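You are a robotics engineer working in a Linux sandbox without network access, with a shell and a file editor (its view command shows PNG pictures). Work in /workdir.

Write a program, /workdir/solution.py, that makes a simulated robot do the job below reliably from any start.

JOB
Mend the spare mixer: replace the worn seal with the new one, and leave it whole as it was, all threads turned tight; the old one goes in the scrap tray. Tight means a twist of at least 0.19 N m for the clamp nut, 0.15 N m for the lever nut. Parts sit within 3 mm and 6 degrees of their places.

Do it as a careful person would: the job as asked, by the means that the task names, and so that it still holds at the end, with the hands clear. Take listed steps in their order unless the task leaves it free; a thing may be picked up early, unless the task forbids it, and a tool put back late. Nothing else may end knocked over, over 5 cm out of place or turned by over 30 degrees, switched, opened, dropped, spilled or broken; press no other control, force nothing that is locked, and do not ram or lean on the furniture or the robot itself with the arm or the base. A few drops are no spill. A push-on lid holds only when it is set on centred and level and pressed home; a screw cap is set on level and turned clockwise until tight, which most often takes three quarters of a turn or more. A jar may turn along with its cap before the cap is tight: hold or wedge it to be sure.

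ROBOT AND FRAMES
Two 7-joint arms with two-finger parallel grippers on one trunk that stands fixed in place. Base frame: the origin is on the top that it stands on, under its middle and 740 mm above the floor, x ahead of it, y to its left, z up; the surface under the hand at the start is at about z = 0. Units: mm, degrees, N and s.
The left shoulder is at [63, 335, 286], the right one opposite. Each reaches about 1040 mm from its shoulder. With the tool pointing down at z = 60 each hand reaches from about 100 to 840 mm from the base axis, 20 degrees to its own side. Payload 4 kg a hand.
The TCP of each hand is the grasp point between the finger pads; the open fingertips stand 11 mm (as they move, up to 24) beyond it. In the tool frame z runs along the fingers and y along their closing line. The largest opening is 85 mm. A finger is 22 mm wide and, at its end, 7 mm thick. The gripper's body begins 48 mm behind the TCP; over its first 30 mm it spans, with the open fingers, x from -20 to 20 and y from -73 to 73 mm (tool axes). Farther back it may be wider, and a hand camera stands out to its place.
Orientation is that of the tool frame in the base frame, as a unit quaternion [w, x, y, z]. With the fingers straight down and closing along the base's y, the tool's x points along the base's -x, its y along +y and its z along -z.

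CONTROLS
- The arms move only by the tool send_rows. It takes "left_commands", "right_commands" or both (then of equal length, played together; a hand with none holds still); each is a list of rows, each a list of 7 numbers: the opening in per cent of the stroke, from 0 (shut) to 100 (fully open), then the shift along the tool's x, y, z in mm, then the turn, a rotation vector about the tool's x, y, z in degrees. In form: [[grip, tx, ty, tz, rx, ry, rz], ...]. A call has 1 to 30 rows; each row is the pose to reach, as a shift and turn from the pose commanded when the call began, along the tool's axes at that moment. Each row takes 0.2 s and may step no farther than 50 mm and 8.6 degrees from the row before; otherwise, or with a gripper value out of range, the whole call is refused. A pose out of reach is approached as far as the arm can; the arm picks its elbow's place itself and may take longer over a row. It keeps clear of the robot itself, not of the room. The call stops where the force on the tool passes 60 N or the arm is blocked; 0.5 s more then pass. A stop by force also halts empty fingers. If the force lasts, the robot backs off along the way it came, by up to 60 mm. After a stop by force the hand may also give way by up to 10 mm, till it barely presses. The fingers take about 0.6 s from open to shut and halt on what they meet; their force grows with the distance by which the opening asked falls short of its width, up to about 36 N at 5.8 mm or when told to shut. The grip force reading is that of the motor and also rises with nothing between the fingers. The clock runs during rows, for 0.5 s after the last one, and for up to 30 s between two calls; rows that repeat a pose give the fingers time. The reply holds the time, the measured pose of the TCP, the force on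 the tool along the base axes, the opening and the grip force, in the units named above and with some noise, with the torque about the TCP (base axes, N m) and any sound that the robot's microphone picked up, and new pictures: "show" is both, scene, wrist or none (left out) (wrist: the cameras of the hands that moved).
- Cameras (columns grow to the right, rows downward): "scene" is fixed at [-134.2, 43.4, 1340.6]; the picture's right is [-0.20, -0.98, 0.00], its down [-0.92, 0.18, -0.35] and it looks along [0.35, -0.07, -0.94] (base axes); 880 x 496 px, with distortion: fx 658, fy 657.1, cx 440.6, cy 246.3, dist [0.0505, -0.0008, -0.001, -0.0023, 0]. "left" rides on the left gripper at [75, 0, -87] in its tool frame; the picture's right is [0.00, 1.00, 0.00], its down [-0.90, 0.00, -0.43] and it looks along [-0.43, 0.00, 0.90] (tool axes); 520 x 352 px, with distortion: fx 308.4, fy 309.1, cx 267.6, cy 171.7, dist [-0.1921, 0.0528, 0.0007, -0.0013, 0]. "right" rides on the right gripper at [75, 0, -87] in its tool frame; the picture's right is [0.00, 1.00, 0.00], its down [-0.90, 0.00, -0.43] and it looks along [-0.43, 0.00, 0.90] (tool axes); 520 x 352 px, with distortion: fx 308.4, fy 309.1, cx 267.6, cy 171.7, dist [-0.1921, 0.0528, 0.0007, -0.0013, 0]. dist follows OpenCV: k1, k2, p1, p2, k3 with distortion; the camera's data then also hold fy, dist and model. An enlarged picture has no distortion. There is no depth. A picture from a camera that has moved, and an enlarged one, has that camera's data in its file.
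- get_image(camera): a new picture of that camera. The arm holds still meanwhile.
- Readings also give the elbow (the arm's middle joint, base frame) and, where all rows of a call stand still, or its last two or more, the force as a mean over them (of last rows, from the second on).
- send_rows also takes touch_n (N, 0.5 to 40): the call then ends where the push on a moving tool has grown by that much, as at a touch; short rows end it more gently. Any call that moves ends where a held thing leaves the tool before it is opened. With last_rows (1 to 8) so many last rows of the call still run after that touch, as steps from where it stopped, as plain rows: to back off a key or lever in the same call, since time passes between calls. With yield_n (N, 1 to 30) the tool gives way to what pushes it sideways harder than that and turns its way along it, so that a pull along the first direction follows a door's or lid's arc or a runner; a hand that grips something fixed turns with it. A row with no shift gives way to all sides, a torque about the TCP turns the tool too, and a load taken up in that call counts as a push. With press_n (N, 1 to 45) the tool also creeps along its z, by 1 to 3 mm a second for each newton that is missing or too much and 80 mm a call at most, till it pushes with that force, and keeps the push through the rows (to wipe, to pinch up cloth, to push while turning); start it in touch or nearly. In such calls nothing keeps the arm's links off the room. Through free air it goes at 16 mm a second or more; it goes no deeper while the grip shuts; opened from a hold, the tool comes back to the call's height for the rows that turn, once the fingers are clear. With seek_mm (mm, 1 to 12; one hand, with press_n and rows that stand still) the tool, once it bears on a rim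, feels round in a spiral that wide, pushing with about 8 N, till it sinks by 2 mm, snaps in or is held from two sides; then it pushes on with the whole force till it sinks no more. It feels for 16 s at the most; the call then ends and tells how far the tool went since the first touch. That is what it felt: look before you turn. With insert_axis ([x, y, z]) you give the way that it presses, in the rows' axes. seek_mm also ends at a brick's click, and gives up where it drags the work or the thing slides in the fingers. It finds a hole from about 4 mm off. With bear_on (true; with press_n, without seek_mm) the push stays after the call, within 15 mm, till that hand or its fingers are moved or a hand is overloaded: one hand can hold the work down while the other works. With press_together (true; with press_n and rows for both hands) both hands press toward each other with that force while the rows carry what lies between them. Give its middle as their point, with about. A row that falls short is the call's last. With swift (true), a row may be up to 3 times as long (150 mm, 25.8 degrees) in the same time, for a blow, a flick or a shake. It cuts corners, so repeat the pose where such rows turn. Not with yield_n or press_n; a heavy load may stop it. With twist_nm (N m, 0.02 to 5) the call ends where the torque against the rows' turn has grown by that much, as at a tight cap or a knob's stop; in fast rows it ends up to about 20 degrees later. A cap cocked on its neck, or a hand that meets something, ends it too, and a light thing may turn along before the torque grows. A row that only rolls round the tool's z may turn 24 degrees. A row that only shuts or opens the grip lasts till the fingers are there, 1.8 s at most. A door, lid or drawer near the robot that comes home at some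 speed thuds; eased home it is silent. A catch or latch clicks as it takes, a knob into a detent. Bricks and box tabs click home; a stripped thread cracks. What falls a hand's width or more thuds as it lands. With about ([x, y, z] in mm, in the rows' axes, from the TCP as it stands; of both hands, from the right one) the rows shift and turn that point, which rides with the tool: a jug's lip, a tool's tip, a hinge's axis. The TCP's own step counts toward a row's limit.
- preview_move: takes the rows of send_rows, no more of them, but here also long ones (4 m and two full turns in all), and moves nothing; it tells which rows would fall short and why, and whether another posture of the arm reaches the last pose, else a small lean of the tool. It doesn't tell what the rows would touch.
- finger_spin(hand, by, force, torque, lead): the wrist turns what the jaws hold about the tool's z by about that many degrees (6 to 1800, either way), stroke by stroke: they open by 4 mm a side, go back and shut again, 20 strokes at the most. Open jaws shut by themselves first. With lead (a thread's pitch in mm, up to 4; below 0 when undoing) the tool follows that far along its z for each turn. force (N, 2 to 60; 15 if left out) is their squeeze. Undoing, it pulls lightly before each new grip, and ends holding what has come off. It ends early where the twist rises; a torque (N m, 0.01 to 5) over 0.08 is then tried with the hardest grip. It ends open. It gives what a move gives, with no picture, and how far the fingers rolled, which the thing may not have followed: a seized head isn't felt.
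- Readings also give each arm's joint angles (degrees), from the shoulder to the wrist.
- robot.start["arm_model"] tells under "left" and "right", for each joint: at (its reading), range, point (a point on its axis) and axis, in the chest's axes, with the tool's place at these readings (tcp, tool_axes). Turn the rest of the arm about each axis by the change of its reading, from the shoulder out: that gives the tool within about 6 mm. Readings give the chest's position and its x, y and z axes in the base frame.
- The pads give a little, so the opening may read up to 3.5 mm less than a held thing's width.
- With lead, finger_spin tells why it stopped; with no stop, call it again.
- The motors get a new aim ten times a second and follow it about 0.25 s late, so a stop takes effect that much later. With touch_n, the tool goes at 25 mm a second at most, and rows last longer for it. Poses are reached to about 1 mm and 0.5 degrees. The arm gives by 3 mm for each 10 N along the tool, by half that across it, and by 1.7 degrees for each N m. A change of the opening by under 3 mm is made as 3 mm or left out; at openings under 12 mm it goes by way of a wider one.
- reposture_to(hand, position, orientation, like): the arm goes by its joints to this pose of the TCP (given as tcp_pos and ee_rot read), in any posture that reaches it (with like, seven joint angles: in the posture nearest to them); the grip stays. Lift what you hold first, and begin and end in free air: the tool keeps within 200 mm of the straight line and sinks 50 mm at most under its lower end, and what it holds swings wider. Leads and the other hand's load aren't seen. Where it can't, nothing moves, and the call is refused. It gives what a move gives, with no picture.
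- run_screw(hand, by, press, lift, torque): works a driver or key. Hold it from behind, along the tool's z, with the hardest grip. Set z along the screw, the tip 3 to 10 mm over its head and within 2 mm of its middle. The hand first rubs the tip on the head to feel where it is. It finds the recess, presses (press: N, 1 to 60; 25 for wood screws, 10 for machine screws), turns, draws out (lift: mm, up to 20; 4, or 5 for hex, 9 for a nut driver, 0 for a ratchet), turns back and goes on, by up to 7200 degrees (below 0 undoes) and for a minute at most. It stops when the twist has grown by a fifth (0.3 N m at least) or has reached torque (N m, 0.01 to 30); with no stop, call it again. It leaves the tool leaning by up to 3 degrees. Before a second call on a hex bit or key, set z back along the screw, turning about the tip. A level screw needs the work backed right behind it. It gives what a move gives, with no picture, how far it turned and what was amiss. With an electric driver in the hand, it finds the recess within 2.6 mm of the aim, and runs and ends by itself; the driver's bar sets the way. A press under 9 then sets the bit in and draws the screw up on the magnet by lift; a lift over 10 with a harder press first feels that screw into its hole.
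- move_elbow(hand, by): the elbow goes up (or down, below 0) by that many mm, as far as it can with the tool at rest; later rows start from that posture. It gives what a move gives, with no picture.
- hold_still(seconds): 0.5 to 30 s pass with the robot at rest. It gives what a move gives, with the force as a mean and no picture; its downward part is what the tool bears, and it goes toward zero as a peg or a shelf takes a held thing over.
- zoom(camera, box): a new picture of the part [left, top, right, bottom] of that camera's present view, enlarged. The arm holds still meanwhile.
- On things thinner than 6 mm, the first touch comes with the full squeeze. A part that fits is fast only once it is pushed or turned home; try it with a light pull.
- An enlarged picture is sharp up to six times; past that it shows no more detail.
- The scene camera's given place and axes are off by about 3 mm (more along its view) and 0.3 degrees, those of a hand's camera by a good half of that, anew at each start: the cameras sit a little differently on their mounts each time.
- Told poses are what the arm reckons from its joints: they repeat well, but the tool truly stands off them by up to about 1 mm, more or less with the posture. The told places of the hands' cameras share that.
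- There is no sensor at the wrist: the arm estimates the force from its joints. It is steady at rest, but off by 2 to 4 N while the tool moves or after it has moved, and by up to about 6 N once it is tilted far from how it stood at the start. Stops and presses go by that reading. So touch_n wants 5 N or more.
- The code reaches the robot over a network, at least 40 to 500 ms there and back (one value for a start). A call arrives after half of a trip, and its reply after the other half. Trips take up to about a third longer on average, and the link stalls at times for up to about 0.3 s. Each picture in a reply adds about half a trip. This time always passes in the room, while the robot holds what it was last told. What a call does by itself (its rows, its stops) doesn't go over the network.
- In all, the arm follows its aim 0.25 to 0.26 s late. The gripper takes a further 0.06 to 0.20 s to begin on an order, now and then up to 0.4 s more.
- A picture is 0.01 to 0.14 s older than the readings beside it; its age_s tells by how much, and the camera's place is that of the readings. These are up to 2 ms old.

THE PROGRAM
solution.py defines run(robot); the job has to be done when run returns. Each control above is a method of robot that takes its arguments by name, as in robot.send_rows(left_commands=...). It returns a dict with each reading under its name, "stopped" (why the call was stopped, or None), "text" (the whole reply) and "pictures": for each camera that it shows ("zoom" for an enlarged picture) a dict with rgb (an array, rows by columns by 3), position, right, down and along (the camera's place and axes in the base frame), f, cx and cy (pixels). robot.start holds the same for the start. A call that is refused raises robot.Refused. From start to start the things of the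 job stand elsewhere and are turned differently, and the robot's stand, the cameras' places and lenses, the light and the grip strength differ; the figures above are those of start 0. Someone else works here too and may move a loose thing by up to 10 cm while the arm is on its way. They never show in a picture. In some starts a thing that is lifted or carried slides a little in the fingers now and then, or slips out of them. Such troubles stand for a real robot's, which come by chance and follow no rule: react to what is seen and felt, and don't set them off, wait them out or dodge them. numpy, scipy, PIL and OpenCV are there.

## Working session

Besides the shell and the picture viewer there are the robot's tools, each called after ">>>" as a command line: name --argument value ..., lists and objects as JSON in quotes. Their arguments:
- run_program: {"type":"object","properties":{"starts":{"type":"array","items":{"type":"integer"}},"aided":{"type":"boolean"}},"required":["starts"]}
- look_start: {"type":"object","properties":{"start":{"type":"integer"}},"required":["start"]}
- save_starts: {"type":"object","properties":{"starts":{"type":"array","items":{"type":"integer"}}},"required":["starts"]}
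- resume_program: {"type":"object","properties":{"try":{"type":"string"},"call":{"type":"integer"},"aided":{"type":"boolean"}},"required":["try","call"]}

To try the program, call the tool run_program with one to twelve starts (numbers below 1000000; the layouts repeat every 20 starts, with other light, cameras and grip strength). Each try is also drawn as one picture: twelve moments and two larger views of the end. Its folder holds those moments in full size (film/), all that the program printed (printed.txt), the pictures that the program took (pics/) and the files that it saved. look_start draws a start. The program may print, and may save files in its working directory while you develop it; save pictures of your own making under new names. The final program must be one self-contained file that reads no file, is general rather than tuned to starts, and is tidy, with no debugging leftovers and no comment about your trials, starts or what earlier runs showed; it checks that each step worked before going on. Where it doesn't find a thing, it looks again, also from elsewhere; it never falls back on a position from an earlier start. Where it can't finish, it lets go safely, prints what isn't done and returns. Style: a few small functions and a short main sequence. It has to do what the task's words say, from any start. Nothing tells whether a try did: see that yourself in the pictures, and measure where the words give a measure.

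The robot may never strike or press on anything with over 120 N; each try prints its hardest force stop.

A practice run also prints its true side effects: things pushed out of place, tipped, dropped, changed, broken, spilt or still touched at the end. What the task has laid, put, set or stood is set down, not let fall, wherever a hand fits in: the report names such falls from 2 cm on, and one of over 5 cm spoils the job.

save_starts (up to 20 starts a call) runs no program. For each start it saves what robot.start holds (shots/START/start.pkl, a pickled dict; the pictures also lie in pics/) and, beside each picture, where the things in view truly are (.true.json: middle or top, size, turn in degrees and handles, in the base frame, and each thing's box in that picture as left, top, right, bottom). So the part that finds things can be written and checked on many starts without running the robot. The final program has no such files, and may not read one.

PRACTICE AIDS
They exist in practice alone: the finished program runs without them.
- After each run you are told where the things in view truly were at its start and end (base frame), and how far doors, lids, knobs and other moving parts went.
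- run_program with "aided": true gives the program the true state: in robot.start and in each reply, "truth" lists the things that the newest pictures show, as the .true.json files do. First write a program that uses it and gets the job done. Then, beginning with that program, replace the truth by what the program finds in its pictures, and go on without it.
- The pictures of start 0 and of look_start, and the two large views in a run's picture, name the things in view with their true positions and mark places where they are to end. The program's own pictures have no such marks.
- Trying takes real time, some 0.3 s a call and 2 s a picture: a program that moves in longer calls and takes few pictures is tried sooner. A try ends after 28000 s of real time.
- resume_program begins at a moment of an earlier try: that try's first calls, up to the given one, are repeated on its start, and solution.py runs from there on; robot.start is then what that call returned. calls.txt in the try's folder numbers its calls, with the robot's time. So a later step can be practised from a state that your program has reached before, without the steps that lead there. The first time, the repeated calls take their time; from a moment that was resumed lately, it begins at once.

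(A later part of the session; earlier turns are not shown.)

```bash
cd /workdir && grep -v "^   >>" runs/022_start100/log.txt | cut -c1-210 | sed -n 1,140p
```

```text
== survey t=0 call=0
[1] t=8.3 survey r reposture_to p=[299.9, -620.0, 380.5] F=[-0.3, 1.5, -0.3] Mz=-0.07 w=85.1 gf=0.1 j=[-49, 8, 1, 83, 0, 88, 0] 
[2] t=15.7 survey l reposture_to p=[330.0, -130.2, 360.2] F=[1.8, -1.2, -0.2] Mz=-0.05 w=85.1 gf=0.1 j=[68, 31, 17, 54, -9, 95, 6] 
[3] t=16.5 survey l  p=[330.1, -130.1, 359.8] F=[1.2, -1.5, -0.8] Mz=-0.11 w=85.1 gf=0.1 j=[67, 32, 17, 53, -9, 95, 6] 
  FIND 4 spot mixer [0.76, 0.76, 0.76] [ 279.3 -121.2  167.     0.     0.     0. ] err=[ 0.3 -1.2  0.5] 0.0 tilt=0.0 2.6s
  FIND 5 spot mixer [0.78, 0.78, 0.78] [ 278.9 -121.4  167.     0.     0.     0. ] err=[-0.1 -1.4  0.5] 0.0 tilt=0.0 0.4s
  FIND 5 spot new seal [0.54, 0.54, 0.54] [214.7  44.8  18.  -29.7   0.    0. ] err=[-0.3 -1.2 -0.5] -0.7 tilt=0.0 1.3s
  FIND 6 spot new seal [0.88, 0.88, 0.88] [214.   45.1  18.  -28.7   0.    0. ] err=[-1.  -0.9 -0.5] 0.3 tilt=0.0 0.6s
  FIND 6 spot scrap tray [0.84, 0.84, 0.84] [350.  109.    0.   75.5   0.    0. ] err=[ 1. -2.  0.] -89.5 tilt=0.0 1.0s
[7] t=24.1 survey l  p=[429.1, 101.1, 329.1] F=[0.0, -0.9, 0.3] Mz=-0.07 w=85.1 gf=0.0 j=[47, 17, 22, 82, -7, 81, 20] 
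[9] t=26.1 survey l  p=[429.5, 300.6, 330.1] F=[0.0, -2.3, 0.6] Mz=-0.09 w=85.1 gf=0.0 j=[30, 8, 31, 93, -4, 78, 46] 
== calibrate lever nut t=26.1 call=10
[11] t=30.2 travel l  p=[279.5, -122.2, 215.9] F=[1.3, -1.3, 0.0] Mz=-0.16 w=85.1 gf=0.1 j=[70, 30, 9, 83, -4, 66, 4] 
[12] t=32.4 calibrate l  p=[280.2, -121.3, 224.2] F=[1.5, -3.0, 0.1] Mz=-0.09 w=85.1 gf=0.0 j=[28, 51, -75, 80, 49, 85, 72] 
  FIND 13 calibrate lever nut [0.8, 0.8, 0.64] [ 279.8 -120.4  166.6    0.     0.     0. ] err=[ 0.8 -0.4  0.1] 0.0 tilt=0.0 0.2s
[14] t=35.0 calibrate l  p=[278.2, -122.0, 225.1] F=[0.8, -1.5, 0.1] Mz=-0.09 w=85.1 gf=0.0 j=[70, 29, 10, 82, -5, 68, 4] 
  FIND 15 calibrate lever nut [0.91, 0.91, 0.9] [ 278.3 -121.6  167.3    0.     0.     0. ] err=[-0.7 -1.6  0.8] 0.0 tilt=0.0 0.3s
[16] t=37.5 calibrate l  p=[279.2, -122.0, 225.0] F=[2.0, -0.6, 0.3] Mz=-0.05 w=85.1 gf=0.0 j=[104, 54, 89, 83, -54, 92, -65] 
  FIND 17 calibrate lever nut [0.92, 0.92, 0.33] [ 279.6 -122.2  167.     0.     0.     0. ] err=[ 0.6 -2.2  0.5] 0.0 tilt=0.0 0.5s
  CAL left [ 279.3 -121.4] [0.4 0.9 0. ]
[18] t=40.1 inspect l  p=[279.8, -120.9, 222.3] F=[-0.4, -0.5, 0.4] Mz=-0.1 w=85.1 gf=0.1 j=[66, 29, 4, 82, -1, 67, 2] 
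  FIND 19 inspect lever [0.6, 0.6, 0.53] [ 279.9 -122.2  150.  -180.     0.     0. ] err=[ 0.4 -2.2  3. ] 0.0 tilt=0.0 0.5s
== move lever nut park t=40.1 call=19
== take_off lever nut t=40.1 call=19
[20] t=41.6 travel l  p=[279.1, -121.1, 216.5] F=[0.3, -1.4, 0.9] Mz=0.06 w=85.1 gf=0.1 j=[66, 30, 4, 82, -2, 67, 2] 
[21] t=42.5 inspect l  p=[279.5, -121.4, 222.1] F=[0.6, -2.5, -0.1] Mz=-0.08 w=85.1 gf=0.1 j=[66, 30, 4, 82, -2, 68, 2] 
  FIND 22 inspect lever nut [0.89, 0.89, 0.89] [ 279.4 -121.6  167.4 -180.     0.     0. ] err=[ 0.4 -1.6  0.9] 0.0 tilt=0.0 0.6s
[23] t=45.0 reach_down l  p=[279.6, -121.9, 222.2] F=[1.0, -0.7, 0.1] Mz=-0.13 w=39.5 gf=0.1 j=[27, 55, -83, 80, 55, 89, 78] 
[24] t=45.8 reach_down l  p=[278.5, -121.4, 212.1] F=[0.1, -0.7, 0.4] Mz=-0.03 w=39.5 gf=0.1 j=[28, 56, -82, 81, 55, 88, 78] 
[25] t=47.2 reach_down l {'touch_n': 7} p=[279.2, -122.0, 192.0] F=[0.3, -0.6, -0.4] Mz=0.02 w=39.5 gf=0.1 j=[27, 57, -81, 83, 56, 86, 77] 
[26] t=51.9 unscrew l  p=[278.9, -121.9, 192.6] F=[-1.2, -1.4, -1.9] Mz=-0.16 w=25.1 gf=32.1 j=[102, 49, 74, 86, -47, 81, -80] 
[27] t=56.1 unscrew l  p=[280.1, -121.7, 193.5] F=[-1.3, -0.8, 0.9] Mz=-0.11 w=39.1 gf=0.1 j=[27, 55, -78, 83, 54, 84, 78] 
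[28] t=60.6 unscrew l  p=[279.0, -121.9, 193.5] F=[-0.7, -0.9, 0.8] Mz=-0.21 w=25.1 gf=32.0 j=[102, 50, 76, 86, -48, 82, -79] 
[29] t=64.9 unscrew l  p=[279.8, -121.3, 193.1] F=[1.4, 0.5, 0.2] Mz=-0.02 w=39.1 gf=0.0 j=[27, 53, -75, 83, 52, 82, 80] 
[30] t=69.2 unscrew l  p=[278.8, -121.7, 194.2] F=[-0.1, -0.6, 0.1] Mz=-0.05 w=25.1 gf=32.7 j=[103, 50, 78, 86, -50, 83, -78] 
[31] t=73.4 unscrew l  p=[279.1, -121.4, 195.1] F=[1.5, -0.5, 0.8] Mz=-0.04 w=39.1 gf=0.1 j=[27, 54, -77, 83, 53, 83, 79] 
[32] t=77.6 unscrew l  p=[278.5, -121.5, 195.3] F=[-0.4, -1.1, -0.3] Mz=-0.13 w=25.1 gf=31.3 j=[103, 51, 80, 86, -51, 84, -78] 
[33] t=81.8 unscrew l  p=[279.6, -121.6, 195.0] F=[0.4, 0.6, 0.3] Mz=-0.1 w=39.1 gf=0.0 j=[28, 51, -72, 83, 49, 80, 82] 
[34] t=86.3 unscrew l  p=[278.6, -121.3, 195.3] F=[0.3, 0.0, -1.5] Mz=-0.21 w=25.1 gf=31.7 j=[103, 51, 79, 86, -50, 84, -78] 
[35] t=90.5 unscrew l  p=[279.1, -121.1, 196.5] F=[0.0, -0.1, -0.6] Mz=-0.02 w=39.1 gf=0.0 j=[28, 52, -74, 83, 50, 81, 81] 
[36] t=94.7 unscrew l  p=[278.4, -121.5, 196.6] F=[-0.8, -1.7, 1.0] Mz=-0.16 w=25.1 gf=31.6 j=[104, 52, 81, 86, -52, 85, -77] 
[37] t=98.9 unscrew l  p=[279.5, -120.8, 196.1] F=[-0.4, -1.2, -0.6] Mz=-0.04 w=39.1 gf=0.1 j=[28, 52, -74, 83, 50, 81, 81] 
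[38] t=103.3 unscrew l  p=[279.0, -122.1, 196.3] F=[0.0, -0.1, -1.6] Mz=0.03 w=25.1 gf=31.5 j=[103, 52, 81, 86, -52, 85, -77] 
[39] t=107.7 unscrew l  p=[280.0, -121.6, 197.0] F=[0.3, -2.6, 0.4] Mz=-0.14 w=39.1 gf=0.2 j=[28, 52, -74, 83, 50, 81, 81] 
[40] t=112.0 unscrew l  p=[278.0, -121.6, 197.3] F=[1.1, 0.4, -0.2] Mz=-0.07 w=25.1 gf=31.9 j=[104, 52, 81, 86, -51, 85, -78] 
[41] t=116.2 unscrew l  p=[278.9, -121.2, 198.0] F=[0.0, -0.2, 0.4] Mz=-0.08 w=39.1 gf=0.1 j=[28, 52, -74, 83, 50, 81, 81] 
[42] t=120.5 unscrew l  p=[278.3, -121.4, 198.4] F=[1.0, -1.7, 0.3] Mz=-0.21 w=25.1 gf=32.1 j=[104, 52, 81, 86, -51, 85, -77] 
[43] t=124.7 unscrew l  p=[279.4, -121.5, 198.5] F=[-0.6, -1.4, 0.2] Mz=-0.16 w=39.1 gf=0.0 j=[28, 52, -74, 83, 50, 82, 81] 
[44] t=128.9 unscrew l  p=[278.4, -121.7, 199.3] F=[0.4, -1.4, -1.0] Mz=-0.08 w=25.1 gf=31.5 j=[103, 52, 81, 86, -51, 85, -78] 
[45] t=129.8 unscrew l {'touch_n': 7} p=[278.7, -121.3, 206.7] F=[1.3, -1.6, -2.3] Mz=-0.11 w=25.1 gf=31.7 j=[103, 51, 81, 85, -50, 86, -78] 
[46] t=130.6 close_on l  p=[278.6, -121.4, 206.7] F=[1.1, -1.7, -2.3] Mz=-0.11 w=25.1 gf=32.1 j=[103, 51, 81, 85, -50, 86, -78] 
== park lever nut t=130.6 call=46
[47] t=135.2 travel l  p=[398.0, 240.3, 216.7] F=[-0.2, -1.0, 1.1] Mz=-0.16 w=25.1 gf=31.7 j=[70, 22, 74, 112, -24, 62, 14] 
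[48] t=136.5 set_down l  p=[398.7, 241.1, 119.0] F=[0.1, -0.1, -1.2] Mz=-0.11 w=25.1 gf=30.9 j=[58, 32, 62, 121, -38, 48, 26] 
  FIND 49 measure_hold lever nut [0.84, 0.84, 0.82] [  0.3  -1.1 -25.7   4.6  -0.    2.1] err=[ 0.  -1.9 -1.2] 0.0 tilt=0.0 0.1s
  FIND 49 measure_hold lever nut [0.73] [  1.1  -1.1 -25.6   4.6   0.    0. ] err=[ 0.8 -1.9 -1.1] 0.0 tilt=0.0 0.0s
[50] t=137.6 set_down l  p=[399.0, 241.1, 116.9] F=[1.7, -0.2, -1.2] Mz=0.05 w=25.1 gf=32.1 j=[57, 32, 61, 121, -39, 48, 27] 
[51] t=142.2 set_down l {'touch_n': 7} p=[398.7, 240.3, 24.6] F=[-1.3, -1.4, 1.9] Mz=-0.03 w=25.1 gf=32.0 j=[47, 42, 46, 126, -57, 36, 42] STOP stopped in row 20 (left hand): the force on the tool changed by as
[52] t=143.2 set_down l {'touch_n': 7} p=[398.9, 240.3, 24.6] F=[-0.8, -1.4, 1.4] Mz=-0.05 w=25.1 gf=31.6 j=[47, 42, 46, 125, -57, 36, 42] STOP stopped in row 2 (left hand): the force on the tool changed by as 
[53] t=144.4 release l  p=[398.9, 240.3, 24.5] F=[-0.9, -1.8, 1.3] Mz=-0.05 w=39.1 gf=0.1 j=[47, 42, 46, 126, -57, 36, 41] 
[54] t=145.4 set_down l  p=[398.4, 240.4, 45.4] F=[0.2, -1.8, -0.7] Mz=-0.14 w=39.1 gf=0.0 j=[49, 40, 50, 125, -52, 38, 38] 
== move lever park t=145.4 call=54
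== take_off lever t=145.4 call=54
[55] t=150.4 travel l  p=[280.0, -121.6, 210.2] F=[0.4, -0.2, 1.4] Mz=-0.07 w=85.1 gf=0.0 j=[69, 30, 9, 83, -5, 66, 5] 
[56] t=151.3 inspect l  p=[279.8, -121.3, 216.7] F=[1.4, -1.6, 0.1] Mz=-0.14 w=85.1 gf=0.0 j=[69, 30, 9, 82, -5, 67, 5] 
  FIND 57 inspect lever [0.69, 0.68, 0.56] [ 277.3 -119.7  143.8 -175.     0.     0. ] err=[-1.1  1.6 -2.2] 2.0 tilt=3.0 0.2s
[58] t=153.4 reach_down l  p=[279.2, -121.3, 215.9] F=[0.8, -1.3, 0.8] Mz=-0.12 w=56.2 gf=0.1 j=[100, 43, 68, 84, -40, 79, -35] 
[59] t=154.1 reach_down l  p=[279.8, -121.5, 197.2] F=[-0.4, -1.8, 1.1] Mz=-0.01 w=56.2 gf=0.0 j=[100, 44, 67, 86, -41, 77, -34] 
[60] t=155.7 reach_down l {'touch_n': 7} p=[280.0, -121.2, 172.2] F=[-0.1, -0.3, 0.0] Mz=0.05 w=56.2 gf=0.1 j=[99, 46, 65, 88, -43, 74, -33] 
[61] t=157.3 close_on l  p=[279.9, -121.2, 172.4] F=[0.2, -0.3, -0.1] Mz=0.05 w=42.9 gf=31.4 j=[99, 46, 65, 88, -43, 73, -33] 
== park lever t=157.3 call=61
[62] t=162.8 travel l  p=[381.8, 330.0, 217.3] F=[-0.5, -1.4, -1.8] Mz=0.01 w=42.9 gf=31.8 j=[61, 17, 76, 117, -19, 59, 24] 
[63] t=164.1 set_down l  p=[380.1, 329.5, 119.0] F=[-0.4, -0.1, -1.4] Mz=-0.08 w=42.9 gf=31.5 j=[45, 28, 61, 127, -36, 44, 40] 
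  FIND 64 measure_hold lever [0.75, 0.74, 0.74] [ -0.7  -1.  -23.9 179.    0.   -3.6] err=[ 1.9 -1.9  3.1] -0.3 tilt=3.0 0.4s
[65] t=165.4 set_down l  p=[382.7, 331.0, 114.6] F=[0.8, 0.2, -1.9] Mz=-0.11 w=42.9 gf=31.7 j=[42, 31, 60, 123, -35, 49, 39] 
[66] t=170.0 set_down l {'touch_n': 7} p=[382.1, 331.0, 24.7] F=[0.0, 0.1, 0.1] Mz=0.03 w=42.9 gf=31.8 j=[31, 41, 45, 127, -52, 36, 53] STOP stopped in row 20 (left hand): the force on the tool changed by as mu
[67] t=171.0 set_down l {'touch_n': 7} p=[382.3, 330.9, 24.7] F=[0.2, -0.6, 0.6] Mz=-0.03 w=42.9 gf=31.4 j=[31, 41, 45, 127, -52, 36, 53] STOP stopped in row 2 (left hand): the force on the tool changed by as m
[68] t=172.3 release l  p=[381.9, 330.8, 24.9] F=[-0.5, -0.7, -0.1] Mz=-0.11 w=56.6 gf=0.1 j=[30, 39, 43, 130, -56, 31, 57] 
[69] t=173.3 set_down l  p=[382.9, 330.4, 50.0] F=[0.2, -0.8, 0.2] Mz=-0.19 w=56.6 gf=0.1 j=[33, 36, 47, 130, -50, 34, 52] 
== move cover park t=173.3 call=69
== take_off cover t=173.3 call=69
[70] t=178.8 travel l  p=[280.5, -121.9, 210.6] F=[0.1, 0.3, 0.0] Mz=-0.17 w=85.1 gf=0.0 j=[66, 30, 4, 83, -2, 66, 3] 
[71] t=179.7 inspect l  p=[280.2, -121.1, 216.1] F=[-0.6, -0.8, -0.6] Mz=-0.29 w=85.1 gf=0.1 j=[66, 30, 4, 82, -2, 67, 3] 
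  FIND 72 inspect cover [0.63, 0.63, 0.63] [ 278.8 -120.5   75.7 -180.     0.     0. ] err=[-0.2 -0.5 -0.3] 0.0 tilt=0.0 0.3s
[73] t=181.4 reach_down l  p=[280.1, -121.2, 216.0] F=[-0.2, 0.4, -1.4] Mz=-0.12 w=69.2 gf=0.0 j=[66, 30, 4, 83, -2, 66, 2] 
[74] t=182.5 reach_down l  p=[279.2, -121.7, 176.2] F=[0.1, -0.2, -1.7] Mz=-0.07 w=69.2 gf=0.2 j=[66, 32, 4, 86, -2, 60, 2] 
[75] t=184.8 reach_down l {'touch_n': 7} p=[279.2, -121.6, 135.7] F=[1.1, -2.0, 2.3] Mz=0.03 w=69.2 gf=0.1 j=[67, 35, 5, 89, -3, 54, 3] 
[76] t=186.3 close_on l  p=[279.1, -121.6, 136.0] F=[1.1, -2.2, 2.1] Mz=0.02 w=55.1 gf=31.7 j=[67, 35, 5, 89, -3, 54, 3] 
== park cover t=186.3 call=76
[77] t=193.5 travel l  p=[450.7, 290.4, 252.0] F=[-1.5, -0.6, -1.3] Mz=-0.12 w=55.1 gf=31.7 j=[42, 17, 47, 101, -13, 67, 9] 
[78] t=194.6 set_down l  p=[450.2, 289.4, 152.8] F=[0.7, -1.5, 0.2] Mz=-0.07 w=55.1 gf=31.7 j=[37, 26, 43, 111, -23, 51, 17] 
  FIND 79 measure_hold cover [0.8, 0.79, 0.7] [  -0.8   -0.9  -60.1 -115.4    0.    -0.4] err=[ 0.1 -1.6 -0.3] 0.0 tilt=0.0 0.2s
  FIND 79 measure_hold cover [0.76] [  -1.2   -0.9  -60.  -115.4    0.1    0. ] err=[-0.2 -1.6 -0.2] 0.0 tilt=0.0 0.1s
[80] t=195.8 set_down l  p=[451.1, 291.1, 151.1] F=[-0.6, -1.1, 0.7] Mz=-0.09 w=55.1 gf=31.6 j=[36, 26, 43, 111, -23, 51, 18] 
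[81] t=200.4 set_down l {'touch_n': 7} p=[451.3, 290.9, 59.7] F=[-1.0, 0.0, 2.1] Mz=-0.04 w=55.1 gf=31.4 j=[29, 36, 34, 116, -33, 37, 27] STOP stopped in row 20 (left hand): the force on the tool changed by as 
[82] t=201.5 set_down l {'touch_n': 7} p=[451.4, 290.8, 59.7] F=[-1.4, -0.5, 2.0] Mz=-0.05 w=55.1 gf=31.5 j=[29, 36, 34, 116, -34, 36, 27] STOP stopped in row 2 (left hand): the force on the tool changed by as 
[83] t=202.7 release l  p=[451.3, 290.8, 59.6] F=[-1.2, -0.2, 1.4] Mz=-0.05 w=69.2 gf=0.1 j=[29, 36, 34, 116, -34, 36, 27] 
[84] t=203.9 set_down l  p=[451.6, 290.3, 100.4] F=[-0.8, 0.4, -1.4] Mz=-0.19 w=69.2 gf=0.0 j=[32, 31, 38, 114, -28, 42, 23] 
== move clamp nut park t=203.9 call=84
== take_off clamp nut t=203.9 call=84
[85] t=208.9 travel l  p=[280.1, -121.6, 212.1] F=[-0.2, -0.2, 0.7] Mz=-0.08 w=85.1 gf=0.0 j=[54, 31, -15, 82, 8, 66, -6] 
[86] t=209.8 inspect l  p=[279.8, -121.5, 216.3] F=[-0.1, 0.5, 0.4] Mz=-0.06 w=85.1 gf=0.2 j=[54, 31, -15, 82, 8, 67, -6] 
  FIND 87 inspect clamp nut [0.66, 0.66, 0.66] [ 278.7 -119.4   75.3 -179.8    0.     0. ] err=[-0.3  0.6 -2.7] 0.2 tilt=0.0 0.2s
[88] t=212.5 reach_down l  p=[279.7, -121.6, 216.5] F=[-0.4, -1.4, -0.3] Mz=0.01 w=58.1 gf=0.1 j=[28, 50, -73, 81, 48, 83, 78] 
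[89] t=213.5 reach_down l  p=[279.6, -121.3, 172.5] F=[0.3, -2.1, 2.2] Mz=-0.06 w=58.1 gf=0.1 j=[28, 53, -71, 85, 50, 78, 76] 
[90] t=215.7 reach_down l {'touch_n': 7} p=[279.6, -121.6, 136.3] F=[0.7, -0.8, 0.4] Mz=0.03 w=58.1 gf=0.1 j=[29, 55, -68, 88, 53, 73, 74] 
[91] t=218.8 unscrew l  p=[278.2, -120.6, 137.6] F=[-2.2, 4.1, -1.5] Mz=-0.1 w=43.3 gf=31.7 j=[99, 48, 64, 91, -46, 69, -25] 
[92] t=222.8 unscrew l  p=[280.1, -121.3, 137.2] F=[-0.9, -0.1, -0.6] Mz=-0.01 w=58.5 gf=0.1 j=[29, 55, -69, 88, 53, 74, 74] 
[93] t=226.1 unscrew l  p=[277.6, -120.7, 138.0] F=[-2.2, 5.1, 0.4] Mz=0.0 w=43.3 gf=31.0 j=[99, 48, 64, 91, -46, 69, -26] 
[94] t=230.4 unscrew l  p=[279.7, -121.8, 138.3] F=[1.0, -0.7, -0.9] Mz=-0.03 w=58.5 gf=0.1 j=[29, 55, -69, 88, 53, 74, 74] 
[95] t=233.5 unscrew l  p=[277.9, -120.6, 139.1] F=[-3.8, 2.6, -1.7] Mz=-0.04 w=43.3 gf=31.8 j=[99, 48, 64, 91, -46, 70, -26] 
[96] t=237.8 unscrew l  p=[278.9, -121.2, 139.0] F=[-0.9, -0.6, 1.1] Mz=-0.1 w=58.5 gf=0.1 j=[29, 55, -69, 88, 53, 74, 74] 
[97] t=240.9 unscrew l  p=[278.4, -120.7, 139.2] F=[-0.3, 5.1, -0.2] Mz=-0.07 w=43.3 gf=32.0 j=[99, 48, 64, 91, -46, 70, -26] 
[98] t=244.8 unscrew l  p=[279.6, -120.8, 139.3] F=[-0.1, -1.0, 0.1] Mz=-0.06 w=58.5 gf=0.0 j=[29, 55, -69, 88, 53, 74, 74] 
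[99] t=248.1 unscrew l  p=[278.5, -120.7, 139.6] F=[-0.3, 4.6, -3.3] Mz=-0.13 w=43.3 gf=31.0 j=[99, 48, 65, 91, -46, 70, -26] 
[100] t=252.3 unscrew l  p=[278.9, -121.6, 140.1] F=[-0.9, -1.0, 0.7] Mz=0.02 w=58.5 gf=0.1 j=[29, 55, -69, 88, 53, 74, 74] 
[101] t=255.6 unscrew l  p=[278.7, -121.4, 140.9] F=[0.1, 1.4, -2.0] Mz=-0.1 w=43.3 gf=31.7 j=[99, 49, 65, 90, -46, 71, -26] 
[102] t=258.9 unscrew l  p=[280.7, -121.7, 141.1] F=[0.2, -0.9, 1.0] Mz=0.0 w=58.5 gf=0.0 j=[29, 55, -69, 87, 53, 74, 74] 
[103] t=262.0 unscrew l  p=[278.1, -121.3, 141.1] F=[-0.4, 2.5, 1.1] Mz=-0.14 w=43.3 gf=31.6 j=[99, 49, 65, 90, -46, 70, -26] 
[104] t=263.0 unscrew l {'touch_n': 7} p=[278.2, -120.9, 148.4] F=[0.8, 2.2, -2.2] Mz=-0.21 w=43.3 gf=32.0 j=[99, 48, 65, 90, -45, 71, -26] 
[105] t=263.8 close_on l  p=[278.1, -121.2, 148.6] F=[1.0, 2.0, -2.6] Mz=-0.19 w=43.3 gf=31.9 j=[99, 48, 65, 90, -45, 71, -27] 
== park clamp nut t=263.8 call=105
[106] t=270.1 travel l  p=[388.5, 410.3, 251.2] F=[-0.3, -2.5, -2.3] Mz=-0.2 w=43.3 gf=31.7 j=[46, 15, 75, 110, -16, 66, 34] 
[107] t=271.3 set_down l  p=[389.0, 409.9, 152.0] F=[-1.2, -2.1, -0.2] Mz=0.0 w=43.3 gf=31.2 j=[33, 26, 63, 120, -30, 51, 47] 
  FIND 108 measure_hold clamp nut [0.89, 0.88, 0.87] [  0.7  -0.8 -59.    0.5   0.1  -1.2] err=[ 0.5 -0.9  0. ] 0.7 tilt=0.0 0.2s
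  FIND 108 measure_hold clamp nut [0.58] [  0.7  -0.7 -58.2   0.1   0.2   0. ] err=[ 0.5 -0.8  0.8] 0.3 tilt=0.0 0.1s
[109] t=272.5 set_down l  p=[389.0, 410.9, 150.7] F=[-0.6, -2.2, -0.2] Mz=-0.09 w=43.3 gf=31.6 j=[32, 26, 63, 121, -30, 51, 48] 
[110] t=277.2 set_down l {'touch_n': 7} p=[388.9, 411.5, 58.7] F=[2.8, -0.3, -2.6] Mz=-0.09 w=43.3 gf=31.6 j=[20, 36, 48, 127, -48, 37, 63] STOP stopped in row 20 (left hand): the force on the tool changed by a
[111] t=278.2 set_down l {'touch_n': 7} p=[389.4, 411.4, 58.8] F=[1.5, -1.0, -1.7] Mz=-0.04 w=43.3 gf=32.4 j=[20, 36, 48, 127, -47, 37, 63] STOP stopped in row 2 (left hand): the force on the tool changed by as
[112] t=279.5 release l  p=[388.8, 411.8, 58.6] F=[2.5, -1.0, 0.0] Mz=-0.07 w=57.8 gf=0.0 j=[20, 36, 48, 126, -47, 37, 63] 
[113] t=280.6 set_down l  p=[388.9, 410.8, 94.4] F=[-1.8, -1.2, -0.4] Mz=-0.18 w=57.8 gf=0.1 j=[25, 32, 54, 125, -39, 42, 56] 
== move cartridge park t=280.6 call=113
== take_off cartridge t=280.6 call=113
[114] t=286.3 travel l  p=[280.9, -121.2, 211.9] F=[0.5, -0.3, 0.5] Mz=-0.15 w=85.1 gf=0.0 j=[61, 30, -4, 83, 2, 66, -1] 
[115] t=287.3 inspect l  p=[280.8, -121.2, 216.2] F=[0.8, -0.5, 0.0] Mz=-0.16 w=85.1 gf=0.1 j=[61, 30, -4, 82, 2, 67, -1] 
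  FIND 116 inspect cartridge [0.68, 0.68, 0.68] [ 279.5 -121.6   94.6 -178.7    0.     0. ] err=[ 0.5 -0.6  1.1] -2.7 tilt=0.0 0.3s
[117] t=289.0 reach_down l  p=[279.7, -122.1, 216.2] F=[0.1, -0.4, -0.1] Mz=-0.14 w=49.0 gf=0.1 j=[61, 30, -4, 82, 2, 67, -1] 
[118] t=289.7 reach_down l  p=[279.3, -121.2, 206.2] F=[-0.6, -1.6, 0.7] Mz=0.01 w=49.0 gf=0.1 j=[61, 31, -4, 83, 2, 65, -1] 
[119] t=293.3 reach_down l {'touch_n': 7} p=[279.7, -121.1, 133.1] F=[1.0, -1.3, 1.2] Mz=-0.14 w=49.0 gf=0.1 j=[61, 36, -4, 89, 2, 54, -1] 
[120] t=295.3 close_on l  p=[279.3, -121.4, 133.6] F=[0.0, -1.3, 0.1] Mz=-0.05 w=35.3 gf=31.2 j=[61, 35, -4, 90, 3, 54, -2] 
```

View /workdir/start0/pics/000_scene.png

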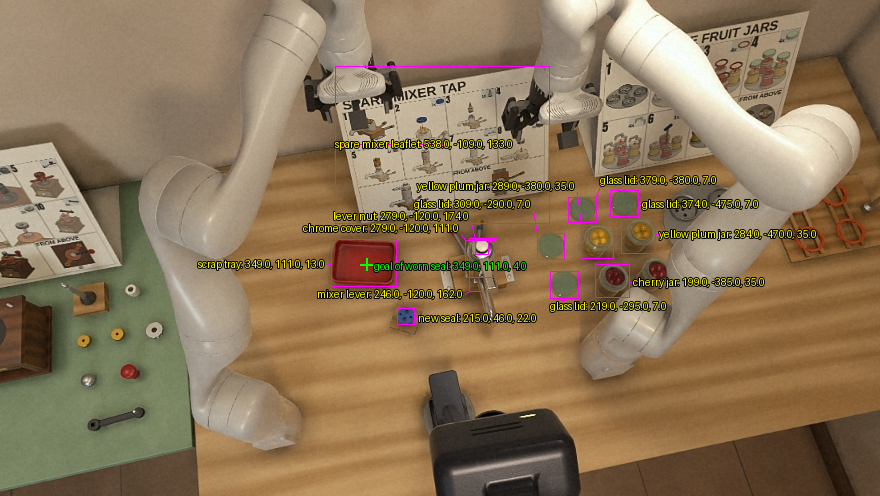

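```bash
cd /workdir && grep -v "^   >>" runs/022_start102/log.txt | cut -c1-230 | awk '/== move cartridge park/{p=1} p' | sed -n 1,130p
```

```text
== move cartridge park t=286.7 call=113
== take_off cartridge t=286.7 call=113
[114] t=291.3 travel l  p=[328.8, -21.5, 210.3] F=[-0.5, 0.2, -0.2] Mz=-0.07 w=85.1 gf=0.0 j=[71, 24, 27, 96, -12, 62, 12] 
[115] t=292.3 inspect l  p=[327.9, -21.5, 215.8] F=[-0.4, 0.1, 0.0] Mz=-0.11 w=85.1 gf=0.0 j=[71, 24, 27, 95, -11, 63, 11] 
  FIND 116 inspect cartridge [0.58, 0.56, 0.53] [327.7 -22.4  95.3 194.4   0.    0. ] err=[-1.3 -1.4  1.8] 12.4 tilt=0.0 0.5s
[117] t=294.4 reach_down l  p=[327.9, -21.4, 215.6] F=[-0.6, -0.3, -0.9] Mz=-0.1 w=49.3 gf=0.0 j=[71, 23, 26, 96, -12, 62, 12] 
[118] t=295.3 reach_down l  p=[328.1, -20.4, 205.4] F=[-0.6, -0.1, -0.2] Mz=-0.15 w=49.3 gf=0.1 j=[72, 24, 28, 96, -13, 61, 14] 
[119] t=298.9 reach_down l {'touch_n': 7} p=[328.7, -21.0, 133.8] F=[-0.2, 0.3, -0.1] Mz=0.09 w=49.3 gf=0.0 j=[69, 30, 25, 102, -16, 50, 17] 
[120] t=300.6 close_on l  p=[328.3, -21.0, 133.7] F=[0.1, 0.7, -0.2] Mz=0.09 w=34.8 gf=33.5 j=[70, 30, 25, 103, -16, 49, 16] 
== park cartridge t=300.6 call=120
[121] t=306.6 travel l  p=[400.8, 540.5, 157.2] F=[-0.5, -1.1, -1.1] Mz=0.02 w=34.8 gf=33.3 j=[2, 28, 47, 109, -25, 53, 58] 
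[122] t=307.4 set_down l  p=[400.3, 540.0, 133.9] F=[0.5, 0.2, -0.9] Mz=-0.06 w=34.8 gf=34.5 j=[0, 30, 45, 111, -28, 50, 60] 
  FIND 123 measure_hold cartridge [0.63, 0.62, 0.58] [  -1.5   -1.   -39.9 -122.2   -0.2    0.3] err=[-1.2 -1.1  0.5] 2.2 tilt=0.0 0.4s
  FIND 123 measure_hold cartridge [0.62] [  -1.8   -0.9  -40.7 -123.4   -0.1    0. ] err=[-1.5 -1.  -0.3] 1.0 tilt=0.0 0.1s
  FIND 123 measure_hold stem [0.64] [  -2.2   -0.8  -40.7 -123.7   -0.1    0. ]  0.0s
[124] t=309.1 set_down l  p=[401.7, 541.4, 131.6] F=[-0.2, 0.5, -0.1] Mz=-0.08 w=34.8 gf=33.9 j=[0, 30, 45, 111, -28, 50, 60] 
[125] t=313.9 set_down l {'touch_n': 7} p=[402.3, 540.8, 40.9] F=[-0.2, -0.2, 0.4] Mz=0.04 w=34.8 gf=33.6 j=[-6, 40, 36, 115, -39, 36, 69] STOP stopped in row 20 (left hand): the force on the tool changed by as much as was asked; 
[126] t=315.0 set_down l {'touch_n': 7} p=[402.3, 541.0, 40.8] F=[-0.1, -0.7, 0.6] Mz=-0.02 w=34.8 gf=33.7 j=[-7, 40, 35, 115, -39, 36, 69] STOP stopped in row 2 (left hand): the force on the tool changed by as much as was asked; 
[127] t=316.3 release l  p=[402.3, 541.1, 40.8] F=[0.1, -0.6, -0.1] Mz=-0.02 w=48.8 gf=0.0 j=[-7, 40, 35, 115, -39, 36, 69] 
[128] t=318.1 set_down l  p=[402.2, 541.1, 113.2] F=[-1.0, -1.5, -1.5] Mz=-0.11 w=49.3 gf=0.1 j=[-1, 32, 42, 112, -29, 46, 61] 
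== move worn seal scrap t=318.1 call=128
== take_off worn seal t=318.1 call=128
[129] t=323.3 travel l  p=[328.8, -20.4, 138.8] F=[-0.5, -0.9, -0.7] Mz=-0.15 w=84.7 gf=0.1 j=[70, 30, 26, 103, -17, 50, 17] 
[130] t=324.4 inspect l  p=[328.9, -20.4, 142.0] F=[-0.4, -0.7, -0.7] Mz=-0.2 w=84.7 gf=0.2 j=[71, 30, 27, 102, -16, 51, 16] 
  FIND 131 inspect worn seal [0.78, 0.78, 0.78] [327.8 -21.2  86.9 181.1   0.    0. ] err=[-1.2 -0.2  0.4] 0.1 tilt=0.0 0.2s
[132] t=326.3 reach_down l  p=[327.7, -20.7, 142.9] F=[0.0, 0.1, -0.8] Mz=-0.25 w=49.3 gf=0.2 j=[71, 29, 27, 102, -16, 51, 16] 
[133] t=327.1 reach_down l  p=[328.0, -21.3, 122.6] F=[-0.1, -0.2, -0.7] Mz=-0.21 w=48.8 gf=0.0 j=[70, 31, 25, 103, -17, 48, 17] 
[134] t=328.4 reach_down l {'touch_n': 7} p=[328.8, -21.2, 110.6] F=[-0.8, 0.1, -0.3] Mz=-0.15 w=48.8 gf=0.1 j=[69, 33, 25, 104, -18, 47, 18] 
[135] t=330.4 close_on l  p=[329.1, -21.1, 110.5] F=[1.5, 0.4, -0.5] Mz=-0.17 w=33.2 gf=33.7 j=[69, 33, 25, 104, -18, 46, 18] 
== scrap worn seal t=330.4 call=135
[136] t=334.0 travel l  p=[420.4, 195.9, 140.1] F=[-1.0, 0.4, -2.2] Mz=0.0 w=33.2 gf=34.0 j=[48, 25, 37, 113, -21, 47, 22] 
  FIND 137 spot scrap tray [0.6, 0.6, 0.58] [392.  209.3   0.  -67.9   0.    0. ] err=[-1.  -1.7  0. ] -89.9 tilt=0.0 0.5s
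[138] t=336.8 travel l  p=[392.3, 208.6, 140.8] F=[-0.4, 0.0, 0.4] Mz=0.04 w=33.2 gf=33.9 j=[58, 25, 51, 119, -26, 47, -12] 
[139] t=337.6 set_down l  p=[392.1, 210.0, 117.5] F=[-0.7, -0.4, -0.6] Mz=-0.04 w=33.2 gf=33.9 j=[55, 27, 48, 120, -30, 44, -9] 
  FIND 140 measure_hold worn seal [0.83, 0.82, 0.82] [  -4.3   -0.9  -27.1 -124.9    1.6    0.6] err=[-3.7 -2.4 -2.1] 0.3 tilt=1.0 0.3s
  FIND 140 measure_hold worn seal [0.86, 0.86, 0.85] [  -2.8   -0.9  -25.1 -125.1    1.4   -0.7] err=[-2.2 -1.8 -0.1] 0.1 tilt=1.0 0.3s
  FIND 140 measure_hold worn seal [0.86, 0.85, 0.85] [  -2.    -0.7  -24.2 -125.6    2.6   -1.4] err=[-1.6 -1.4  0.8] -0.4 tilt=1.0 0.3s
  FIND 140 measure_hold worn seal [0.83, 0.83, 0.81] [  -0.5   -0.7  -22.3 -125.5    1.8   -2.6] err=[-0.2 -0.9  2.7] -0.3 tilt=1.0 0.3s
  FIND 140 measure_hold worn seal [0.82] [  -2.5   -0.9  -24.5 -125.4    1.1    0. ] err=[-2.  -1.7  0.5] -0.1 tilt=1.0 0.1s
[141] t=340.1 set_down l  p=[393.3, 211.1, 114.9] F=[-0.2, -0.7, -0.4] Mz=-0.05 w=33.2 gf=33.5 j=[53, 27, 47, 121, -31, 42, -7] 
[142] t=344.6 set_down l {'touch_n': 7} p=[393.3, 211.9, 28.4] F=[0.4, 0.5, 0.2] Mz=-0.09 w=33.2 gf=33.7 j=[43, 38, 34, 125, -47, 29, 6] STOP stopped in row 19 (left hand): the force on the tool changed by as much as was asked; th
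[143] t=345.6 set_down l {'touch_n': 7} p=[393.6, 211.6, 28.4] F=[-0.1, -0.3, 0.3] Mz=-0.07 w=33.2 gf=33.4 j=[43, 38, 33, 125, -47, 29, 6] STOP stopped in row 2 (left hand): the force on the tool changed by as much as was asked; t
[144] t=347.0 release l  p=[393.6, 211.4, 28.3] F=[0.1, 0.7, -0.7] Mz=-0.07 w=47.3 gf=0.0 j=[44, 38, 35, 125, -46, 29, 4] 
[145] t=347.8 set_down l  p=[394.0, 211.4, 41.0] F=[0.3, 0.3, -2.4] Mz=0.02 w=47.3 gf=0.1 j=[46, 37, 37, 124, -43, 32, 2] 
[146] t=350.4 travel l  p=[420.5, 198.4, 135.7] F=[-0.2, 0.1, -1.2] Mz=0.06 w=85.1 gf=0.1 j=[47, 26, 37, 113, -21, 46, 22] 
  FIND 147 spot scrap tray [0.0] [392.  209.3   0.  -67.9   0.    0. ] err=[-1.  -1.7  0. ] -89.9 tilt=0.0 0.0s
  FIND 147 spot scrap tray [0.7, 0.67, 0.66] [408.2 215.3   0.  -67.3   0.    0. ] err=[15.2  4.3  0. ] -89.3 tilt=0.0 0.7s
[148] t=352.4 travel l  p=[420.4, 198.3, 135.7] F=[-0.2, 0.1, -1.3] Mz=0.06 w=85.1 gf=0.0 j=[47, 26, 37, 113, -21, 46, 22] 
  FIND 149 spot worn seal [0.79, 0.78, 0.78] [ 392.6  210.8    4.  -101.3    0.     0. ] err=[-0.4 -1.2 -0.5] 0.7 tilt=0.0 0.7s
  FIND 150 spot worn seal [0.91, 0.9, 0.9] [ 392.2  210.7    4.  -102.4    0.     0. ] err=[-0.8 -1.3 -0.5] -0.4 tilt=0.0 0.3s
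== move new seal put_on t=352.4 call=150
== pick new seal t=352.4 call=150
[151] t=355.7 use l  p=[419.0, 199.3, 300.5] F=[-0.9, 1.2, -1.4] Mz=-0.05 w=85.1 gf=0.0 j=[53, 12, 42, 96, -9, 74, 11] 
[152] t=359.8 use l reposture_to p=[399.6, 450.3, 380.0] F=[0.0, -0.5, -0.9] Mz=-0.13 w=85.1 gf=0.2 j=[-18, 6, 1, 86, 0, 87, 1] 
[153] t=364.9 use r reposture_to p=[328.5, -21.1, 329.9] F=[1.5, -1.3, -0.7] Mz=-0.02 w=85.1 gf=0.0 j=[46, 13, -3, 86, 1, 80, 0] 
== calibrate seal's seat t=364.9 call=153
[154] t=366.9 travel r  p=[327.7, -20.1, 135.7] F=[-0.9, 1.0, 0.4] Mz=0.07 w=85.1 gf=0.0 j=[47, 25, -2, 108, 1, 45, 0] 
[155] t=369.2 calibrate r  p=[328.2, -20.4, 144.7] F=[-0.5, 0.8, -2.7] Mz=0.04 w=85.1 gf=0.2 j=[97, 48, 82, 109, -52, 71, -57] 
  FIND 156 calibrate seal's seat [0.74, 0.74, 0.74] [329.7 -20.8  76.5 181.8   0.    0. ]  0.4s
[157] t=372.1 calibrate r  p=[328.7, -20.9, 144.8] F=[-1.2, 0.6, -1.3] Mz=-0.11 w=85.1 gf=0.0 j=[47, 24, -1, 107, 0, 46, 1] 
  FIND 158 calibrate seal's seat [0.73, 0.73, 0.73] [328.7 -17.5  74.7 177.8   0.    0. ]  0.4s
[159] t=374.9 calibrate r  p=[329.1, -20.7, 144.6] F=[-0.3, 0.7, -1.2] Mz=0.15 w=85.1 gf=0.1 j=[3, 54, -82, 106, 57, 73, 56] 
  FIND 160 calibrate seal's seat [0.74, 0.74, 0.72] [326.3 -18.8  76.8 181.3   0.    0. ]  0.4s
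  CAL right [328.2 -19.2] [-1.9 -0.5  0. ]
[161] t=378.9 travel r  p=[223.2, 178.8, 134.4] F=[1.9, 2.1, -2.4] Mz=0.16 w=85.1 gf=0.1 j=[62, 40, -17, 82, 13, 58, -9] 
  FIND 162 spot new seal [0.67, 0.67, 0.67] [216.4 154.6  18.    7.3   0.    0. ] err=[-0.6  1.6 -0.5] 0.3 tilt=0.0 1.1s
  FIND 163 spot new seal [0.86, 0.85, 0.85] [216.6 154.2  18.    7.9   0.    0. ] err=[-0.4  1.2 -0.5] 0.9 tilt=0.0 0.3s
[164] t=381.7 travel r  p=[216.6, 153.9, 135.4] F=[1.2, 3.1, -2.6] Mz=0.0 w=85.1 gf=0.1 j=[61, 37, -16, 88, 12, 55, -13] 
[165] t=382.8 pick r  p=[216.8, 154.2, 72.2] F=[0.8, 0.4, 0.0] Mz=0.02 w=85.1 gf=0.1 j=[62, 43, -15, 91, 13, 47, -15] 
  FIND 166 pick new seal [0.76, 0.76, 0.76] [216.2 153.9  18.    8.    0.    0. ] err=[-0.8  0.9 -0.5] 1.0 tilt=0.0 0.3s
[167] t=384.7 reach_down r  p=[216.5, 153.8, 71.8] F=[1.1, 1.5, 0.0] Mz=-0.02 w=49.3 gf=0.0 j=[62, 43, -15, 91, 13, 47, -15] 
[168] t=385.5 reach_down r  p=[215.5, 153.4, 55.0] F=[-0.2, 0.8, 0.6] Mz=0.06 w=49.3 gf=0.0 j=[63, 44, -14, 91, 14, 45, -16] 
[169] t=386.8 reach_down r {'touch_n': 7} p=[216.1, 153.6, 41.8] F=[0.4, 2.5, 2.3] Mz=0.03 w=49.3 gf=0.1 j=[63, 46, -14, 92, 14, 43, -16] 
[170] t=388.7 close_on r  p=[216.4, 153.7, 42.1] F=[0.8, 2.5, 2.8] Mz=0.03 w=33.2 gf=34.0 j=[63, 46, -14, 92, 14, 43, -16] 
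== put_on new seal t=388.7 call=170
[171] t=392.6 travel r  p=[306.3, -55.9, 140.1] F=[0.7, 3.2, -2.6] Mz=0.17 w=33.2 gf=33.7 j=[36, 22, -15, 115, 8, 43, 2] 
  FIND 172 measure_hold new seal [0.76, 0.76, 0.76] [ -3.2   0.1 -29.5 -60.8  -0.6   1. ] err=[-2.3 -1.7 -5.9] -0.5 tilt=0.0 0.3s
  FIND 172 measure_hold new seal [0.79, 0.79, 0.79] [ -2.1   0.1 -28.  -60.4  -0.3  -0.3] err=[-1.8 -0.7 -4.4] -0.2 tilt=0.0 0.2s
  FIND 172 measure_hold new seal [0.79, 0.79, 0.79] [ -1.2   0.1 -26.8 -60.   -0.1  -1. ] err=[-1.3  0.  -3.2] 0.3 tilt=0.0 0.2s
  FIND 172 measure_hold new seal [0.77, 0.76, 0.76] [ -0.4   0.  -25.6 -59.6  -0.4  -1.8] err=[-0.8  0.7 -2. ] 0.6 tilt=0.0 0.3s
  FIND 173 put_on seal's seat [0.67, 0.67, 0.66] [328.  -19.7  76.  181.3   0.    0. ]  0.3s
[174] t=396.1 put_on r  p=[329.0, -17.2, 137.5] F=[1.4, -0.2, -0.4] Mz=-0.06 w=33.2 gf=33.8 j=[38, 27, -15, 106, 9, 47, 1] 
[175] t=397.9 put_on r {'touch_n': 8} p=[329.5, -18.2, 122.0] F=[-0.4, 1.3, -0.9] Mz=0.16 w=33.2 gf=33.6 j=[38, 28, -14, 108, 9, 44, 1] STOP stopped in row 6 (right hand): the force on the tool changed by as much as was asked; the
[176] t=399.1 put_on r {'touch_n': 8} p=[329.5, -18.1, 122.2] F=[0.4, -0.6, 0.5] Mz=0.13 w=33.2 gf=33.4 j=[38, 28, -14, 108, 9, 44, 1] STOP stopped in row 3 (right hand): the force on the tool changed by as much as was asked; the 
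[177] t=403.2 put_on r {'press_n': 10, 'seek_mm': 5} p=[328.1, -19.4, 110.1] F=[1.2, 1.1, -0.1] Mz=0.13 w=33.2 gf=33.7 j=[39, 30, -14, 108, 10, 42, 0] STOP stopped in row 8 (right hand): it sank and bears again, or is held from tw
[178] t=404.5 release r  p=[328.1, -19.5, 110.1] F=[1.7, 0.5, -1.3] Mz=-0.01 w=46.9 gf=0.1 j=[38, 29, -14, 109, 10, 42, 0] 
[179] t=405.7 put_on r  p=[327.9, -19.8, 141.4] F=[1.6, 2.8, -0.5] Mz=-0.17 w=46.9 gf=0.1 j=[37, 26, -15, 107, 9, 47, 1] 
[180] t=407.3 inspect r  p=[328.2, -18.9, 140.6] F=[0.0, 0.9, -1.2] Mz=-0.06 w=84.7 gf=0.0 j=[40, 26, -12, 107, 7, 46, -6] 
  FIND 181 inspect new seal [0.76, 0.76, 0.76] [327.5 -20.   83.8 180.    0.    0. ] err=[-1.5 -0.  -2.7] -0.0 tilt=0.0 0.3s
== move cartridge put_on t=407.3 call=181
== pick cartridge t=407.3 call=181
[182] t=409.6 use r  p=[328.8, -19.2, 300.5] F=[0.3, 1.1, -0.6] Mz=-0.09 w=84.7 gf=0.0 j=[38, 15, -14, 90, 4, 74, -3] 
[183] t=414.4 use r reposture_to p=[299.6, -620.0, 380.3] F=[1.1, 0.2, -0.3] Mz=0.06 w=84.7 gf=0.0 j=[-47, 8, 3, 83, 0, 87, 1] 
[184] t=418.5 use l reposture_to p=[327.4, -19.8, 329.3] F=[0.1, 0.4, -1.1] Mz=-0.13 w=85.1 gf=0.1 j=[51, 18, -1, 80, 0, 81, 0] 
[185] t=425.2 travel l  p=[426.7, 556.5, 135.0] F=[-0.5, -1.1, -1.2] Mz=-0.08 w=85.1 gf=0.0 j=[-4, 32, 40, 105, -25, 52, 25] 
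  FIND 186 spot cartridge [0.64, 0.64, 0.64] [ 401.9  540.     0.  -125.5    0.     0. ] err=[-0.1 -1.  -0.5] -0.5 tilt=0.0 1.1s
  FIND 187 spot cartridge [0.65, 0.65, 0.65] [ 401.6  540.     0.  -127.9    0.     0. ] err=[-0.4 -1.  -0.5] -2.9 tilt=0.0 0.3s
[188] t=428.7 travel l  p=[401.8, 539.2, 134.9] F=[0.5, 0.3, -0.3] Mz=-0.13 w=85.1 gf=0.2 j=[-6, 27, 35, 110, -21, 48, 45] 
[189] t=430.3 pick l  p=[402.7, 539.5, 122.8] F=[-0.1, -0.2, 0.6] Mz=-0.1 w=85.1 gf=0.1 j=[-6, 29, 34, 111, -22, 46, 46] 
  FIND 190 pick cartridge [0.62, 0.62, 0.62] [ 401.3  540.1    0.  -120.     0.     0. ] err=[-0.7 -0.9 -0.5] 5.0 tilt=0.0 0.3s
[191] t=432.1 reach_down l  p=[401.5, 540.2, 122.8] F=[0.4, 0.4, 0.9] Mz=-0.14 w=49.3 gf=0.0 j=[-7, 29, 34, 111, -22, 46, 46] 
[192] t=433.0 reach_down l  p=[401.1, 540.3, 113.0] F=[-0.1, 1.2, 0.3] Mz=-0.07 w=49.3 gf=0.1 j=[-7, 30, 33, 112, -23, 44, 47] 
[193] t=436.6 reach_down l {'touch_n': 7} p=[401.1, 539.9, 40.7] F=[0.2, 0.7, 0.9] Mz=0.02 w=49.3 gf=0.2 j=[-13, 38, 26, 115, -30, 33, 53] 
[194] t=438.2 close_on l  p=[401.2, 539.8, 40.9] F=[0.0, 0.9, 1.1] Mz=0.01 w=35.6 gf=33.8 j=[-13, 38, 26, 115, -30, 33, 53] 
== put_on cartridge t=438.2 call=194
[195] t=444.2 travel l  p=[296.3, 9.0, 157.7] F=[-0.4, 0.7, -1.0] Mz=-0.17 w=34.8 gf=34.2 j=[60, 22, 9, 109, -5, 48, -2] 
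  FIND 196 measure_hold cartridge [0.24, 0.23, 0.19] [  -1.7   -0.1  -52.6 -139.1    0.1   15. ] err=[-107.  -530.2  104.6] 33.1 tilt=0.0 0.4s
SAY cartridge: the cartridge is not seen in the fingers
== back_off cartridge t=444.2 call=196
[197] t=447.2 back_off l  p=[296.3, 8.6, 203.0] F=[-1.3, 0.4, -2.1] Mz=-0.26 w=34.8 gf=33.7 j=[61, 18, 10, 104, -3, 57, -3] 
== park cartridge t=447.2 call=197
[198] t=449.8 travel l  p=[239.9, 80.9, 156.6] F=[-0.4, 1.0, -0.4] Mz=-0.12 w=34.8 gf=33.5 j=[70, 12, 19, 124, -6, 43, -46] 
[199] t=450.7 set_down l  p=[239.6, 80.3, 133.2] F=[-0.8, 0.1, -1.0] Mz=-0.1 w=34.8 gf=33.5 j=[69, 16, 18, 126, -8, 38, -44] 
  FIND 200 measure_hold cartridge [0.25, 0.25, 0.24] [  -1.    -0.5  -51.1 -130.2    0.1   14.8] err=[-163.5 -460.    81.6] -3.0 tilt=0.0 0.3s
SAY cartridge: the cartridge is not seen in the fingers
== back_off cartridge t=450.7 call=200
[201] t=453.6 back_off l  p=[239.6, 80.1, 203.2] F=[-0.5, 0.1, -2.1] Mz=-0.22 w=34.8 gf=33.4 j=[70, 7, 19, 119, -3, 52, -49] 
== park cartridge t=453.6 call=201
[202] t=455.2 travel l  p=[240.4, 80.6, 156.6] F=[-1.0, 0.7, -1.1] Mz=-0.08 w=34.8 gf=34.2 j=[69, 12, 18, 124, -5, 43, -46] 
[203] t=456.2 set_down l  p=[240.0, 79.9, 133.4] F=[-0.5, 0.9, -1.0] Mz=0.05 w=34.8 gf=33.8 j=[68, 15, 17, 126, -7, 38, -45] 
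  FIND 204 measure_hold cartridge [0.25, 0.24, 0.19] [  -0.8   -0.8  -51.2 -141.6    0.2   14.3] err=[-162.9 -460.8   81.7] -13.8 tilt=0.0 0.3s
SAY cartridge: the cartridge is not seen in the fingers
== back_off cartridge t=456.2 call=204
[205] t=459.2 back_off l  p=[239.8, 79.9, 202.2] F=[0.2, -0.2, -1.8] Mz=-0.06 w=34.8 gf=34.0 j=[69, 7, 17, 119, -3, 52, -49] 
== park cartridge t=459.2 call=205
[206] t=460.7 travel l  p=[239.6, 80.1, 156.5] F=[-0.8, 0.4, -0.5] Mz=0.06 w=34.8 gf=33.6 j=[70, 12, 19, 124, -6, 43, -45] 
[207] t=461.5 set_down l  p=[240.0, 80.0, 134.2] F=[0.4, 0.5, 0.2] Mz=0.04 w=34.8 gf=33.8 j=[69, 15, 18, 126, -8, 38, -43] 
  FIND 208 measure_hold cartridge [0.24, 0.22, 0.21] [   0.6   -0.5  -52.9 -141.9   -0.1   13.8] err=[-161.5 -460.5   80.8] -14.8 tilt=0.0 0.3s
SAY cartridge: the cartridge is not seen in the fingers
== back_off cartridge t=461.5 call=208
```

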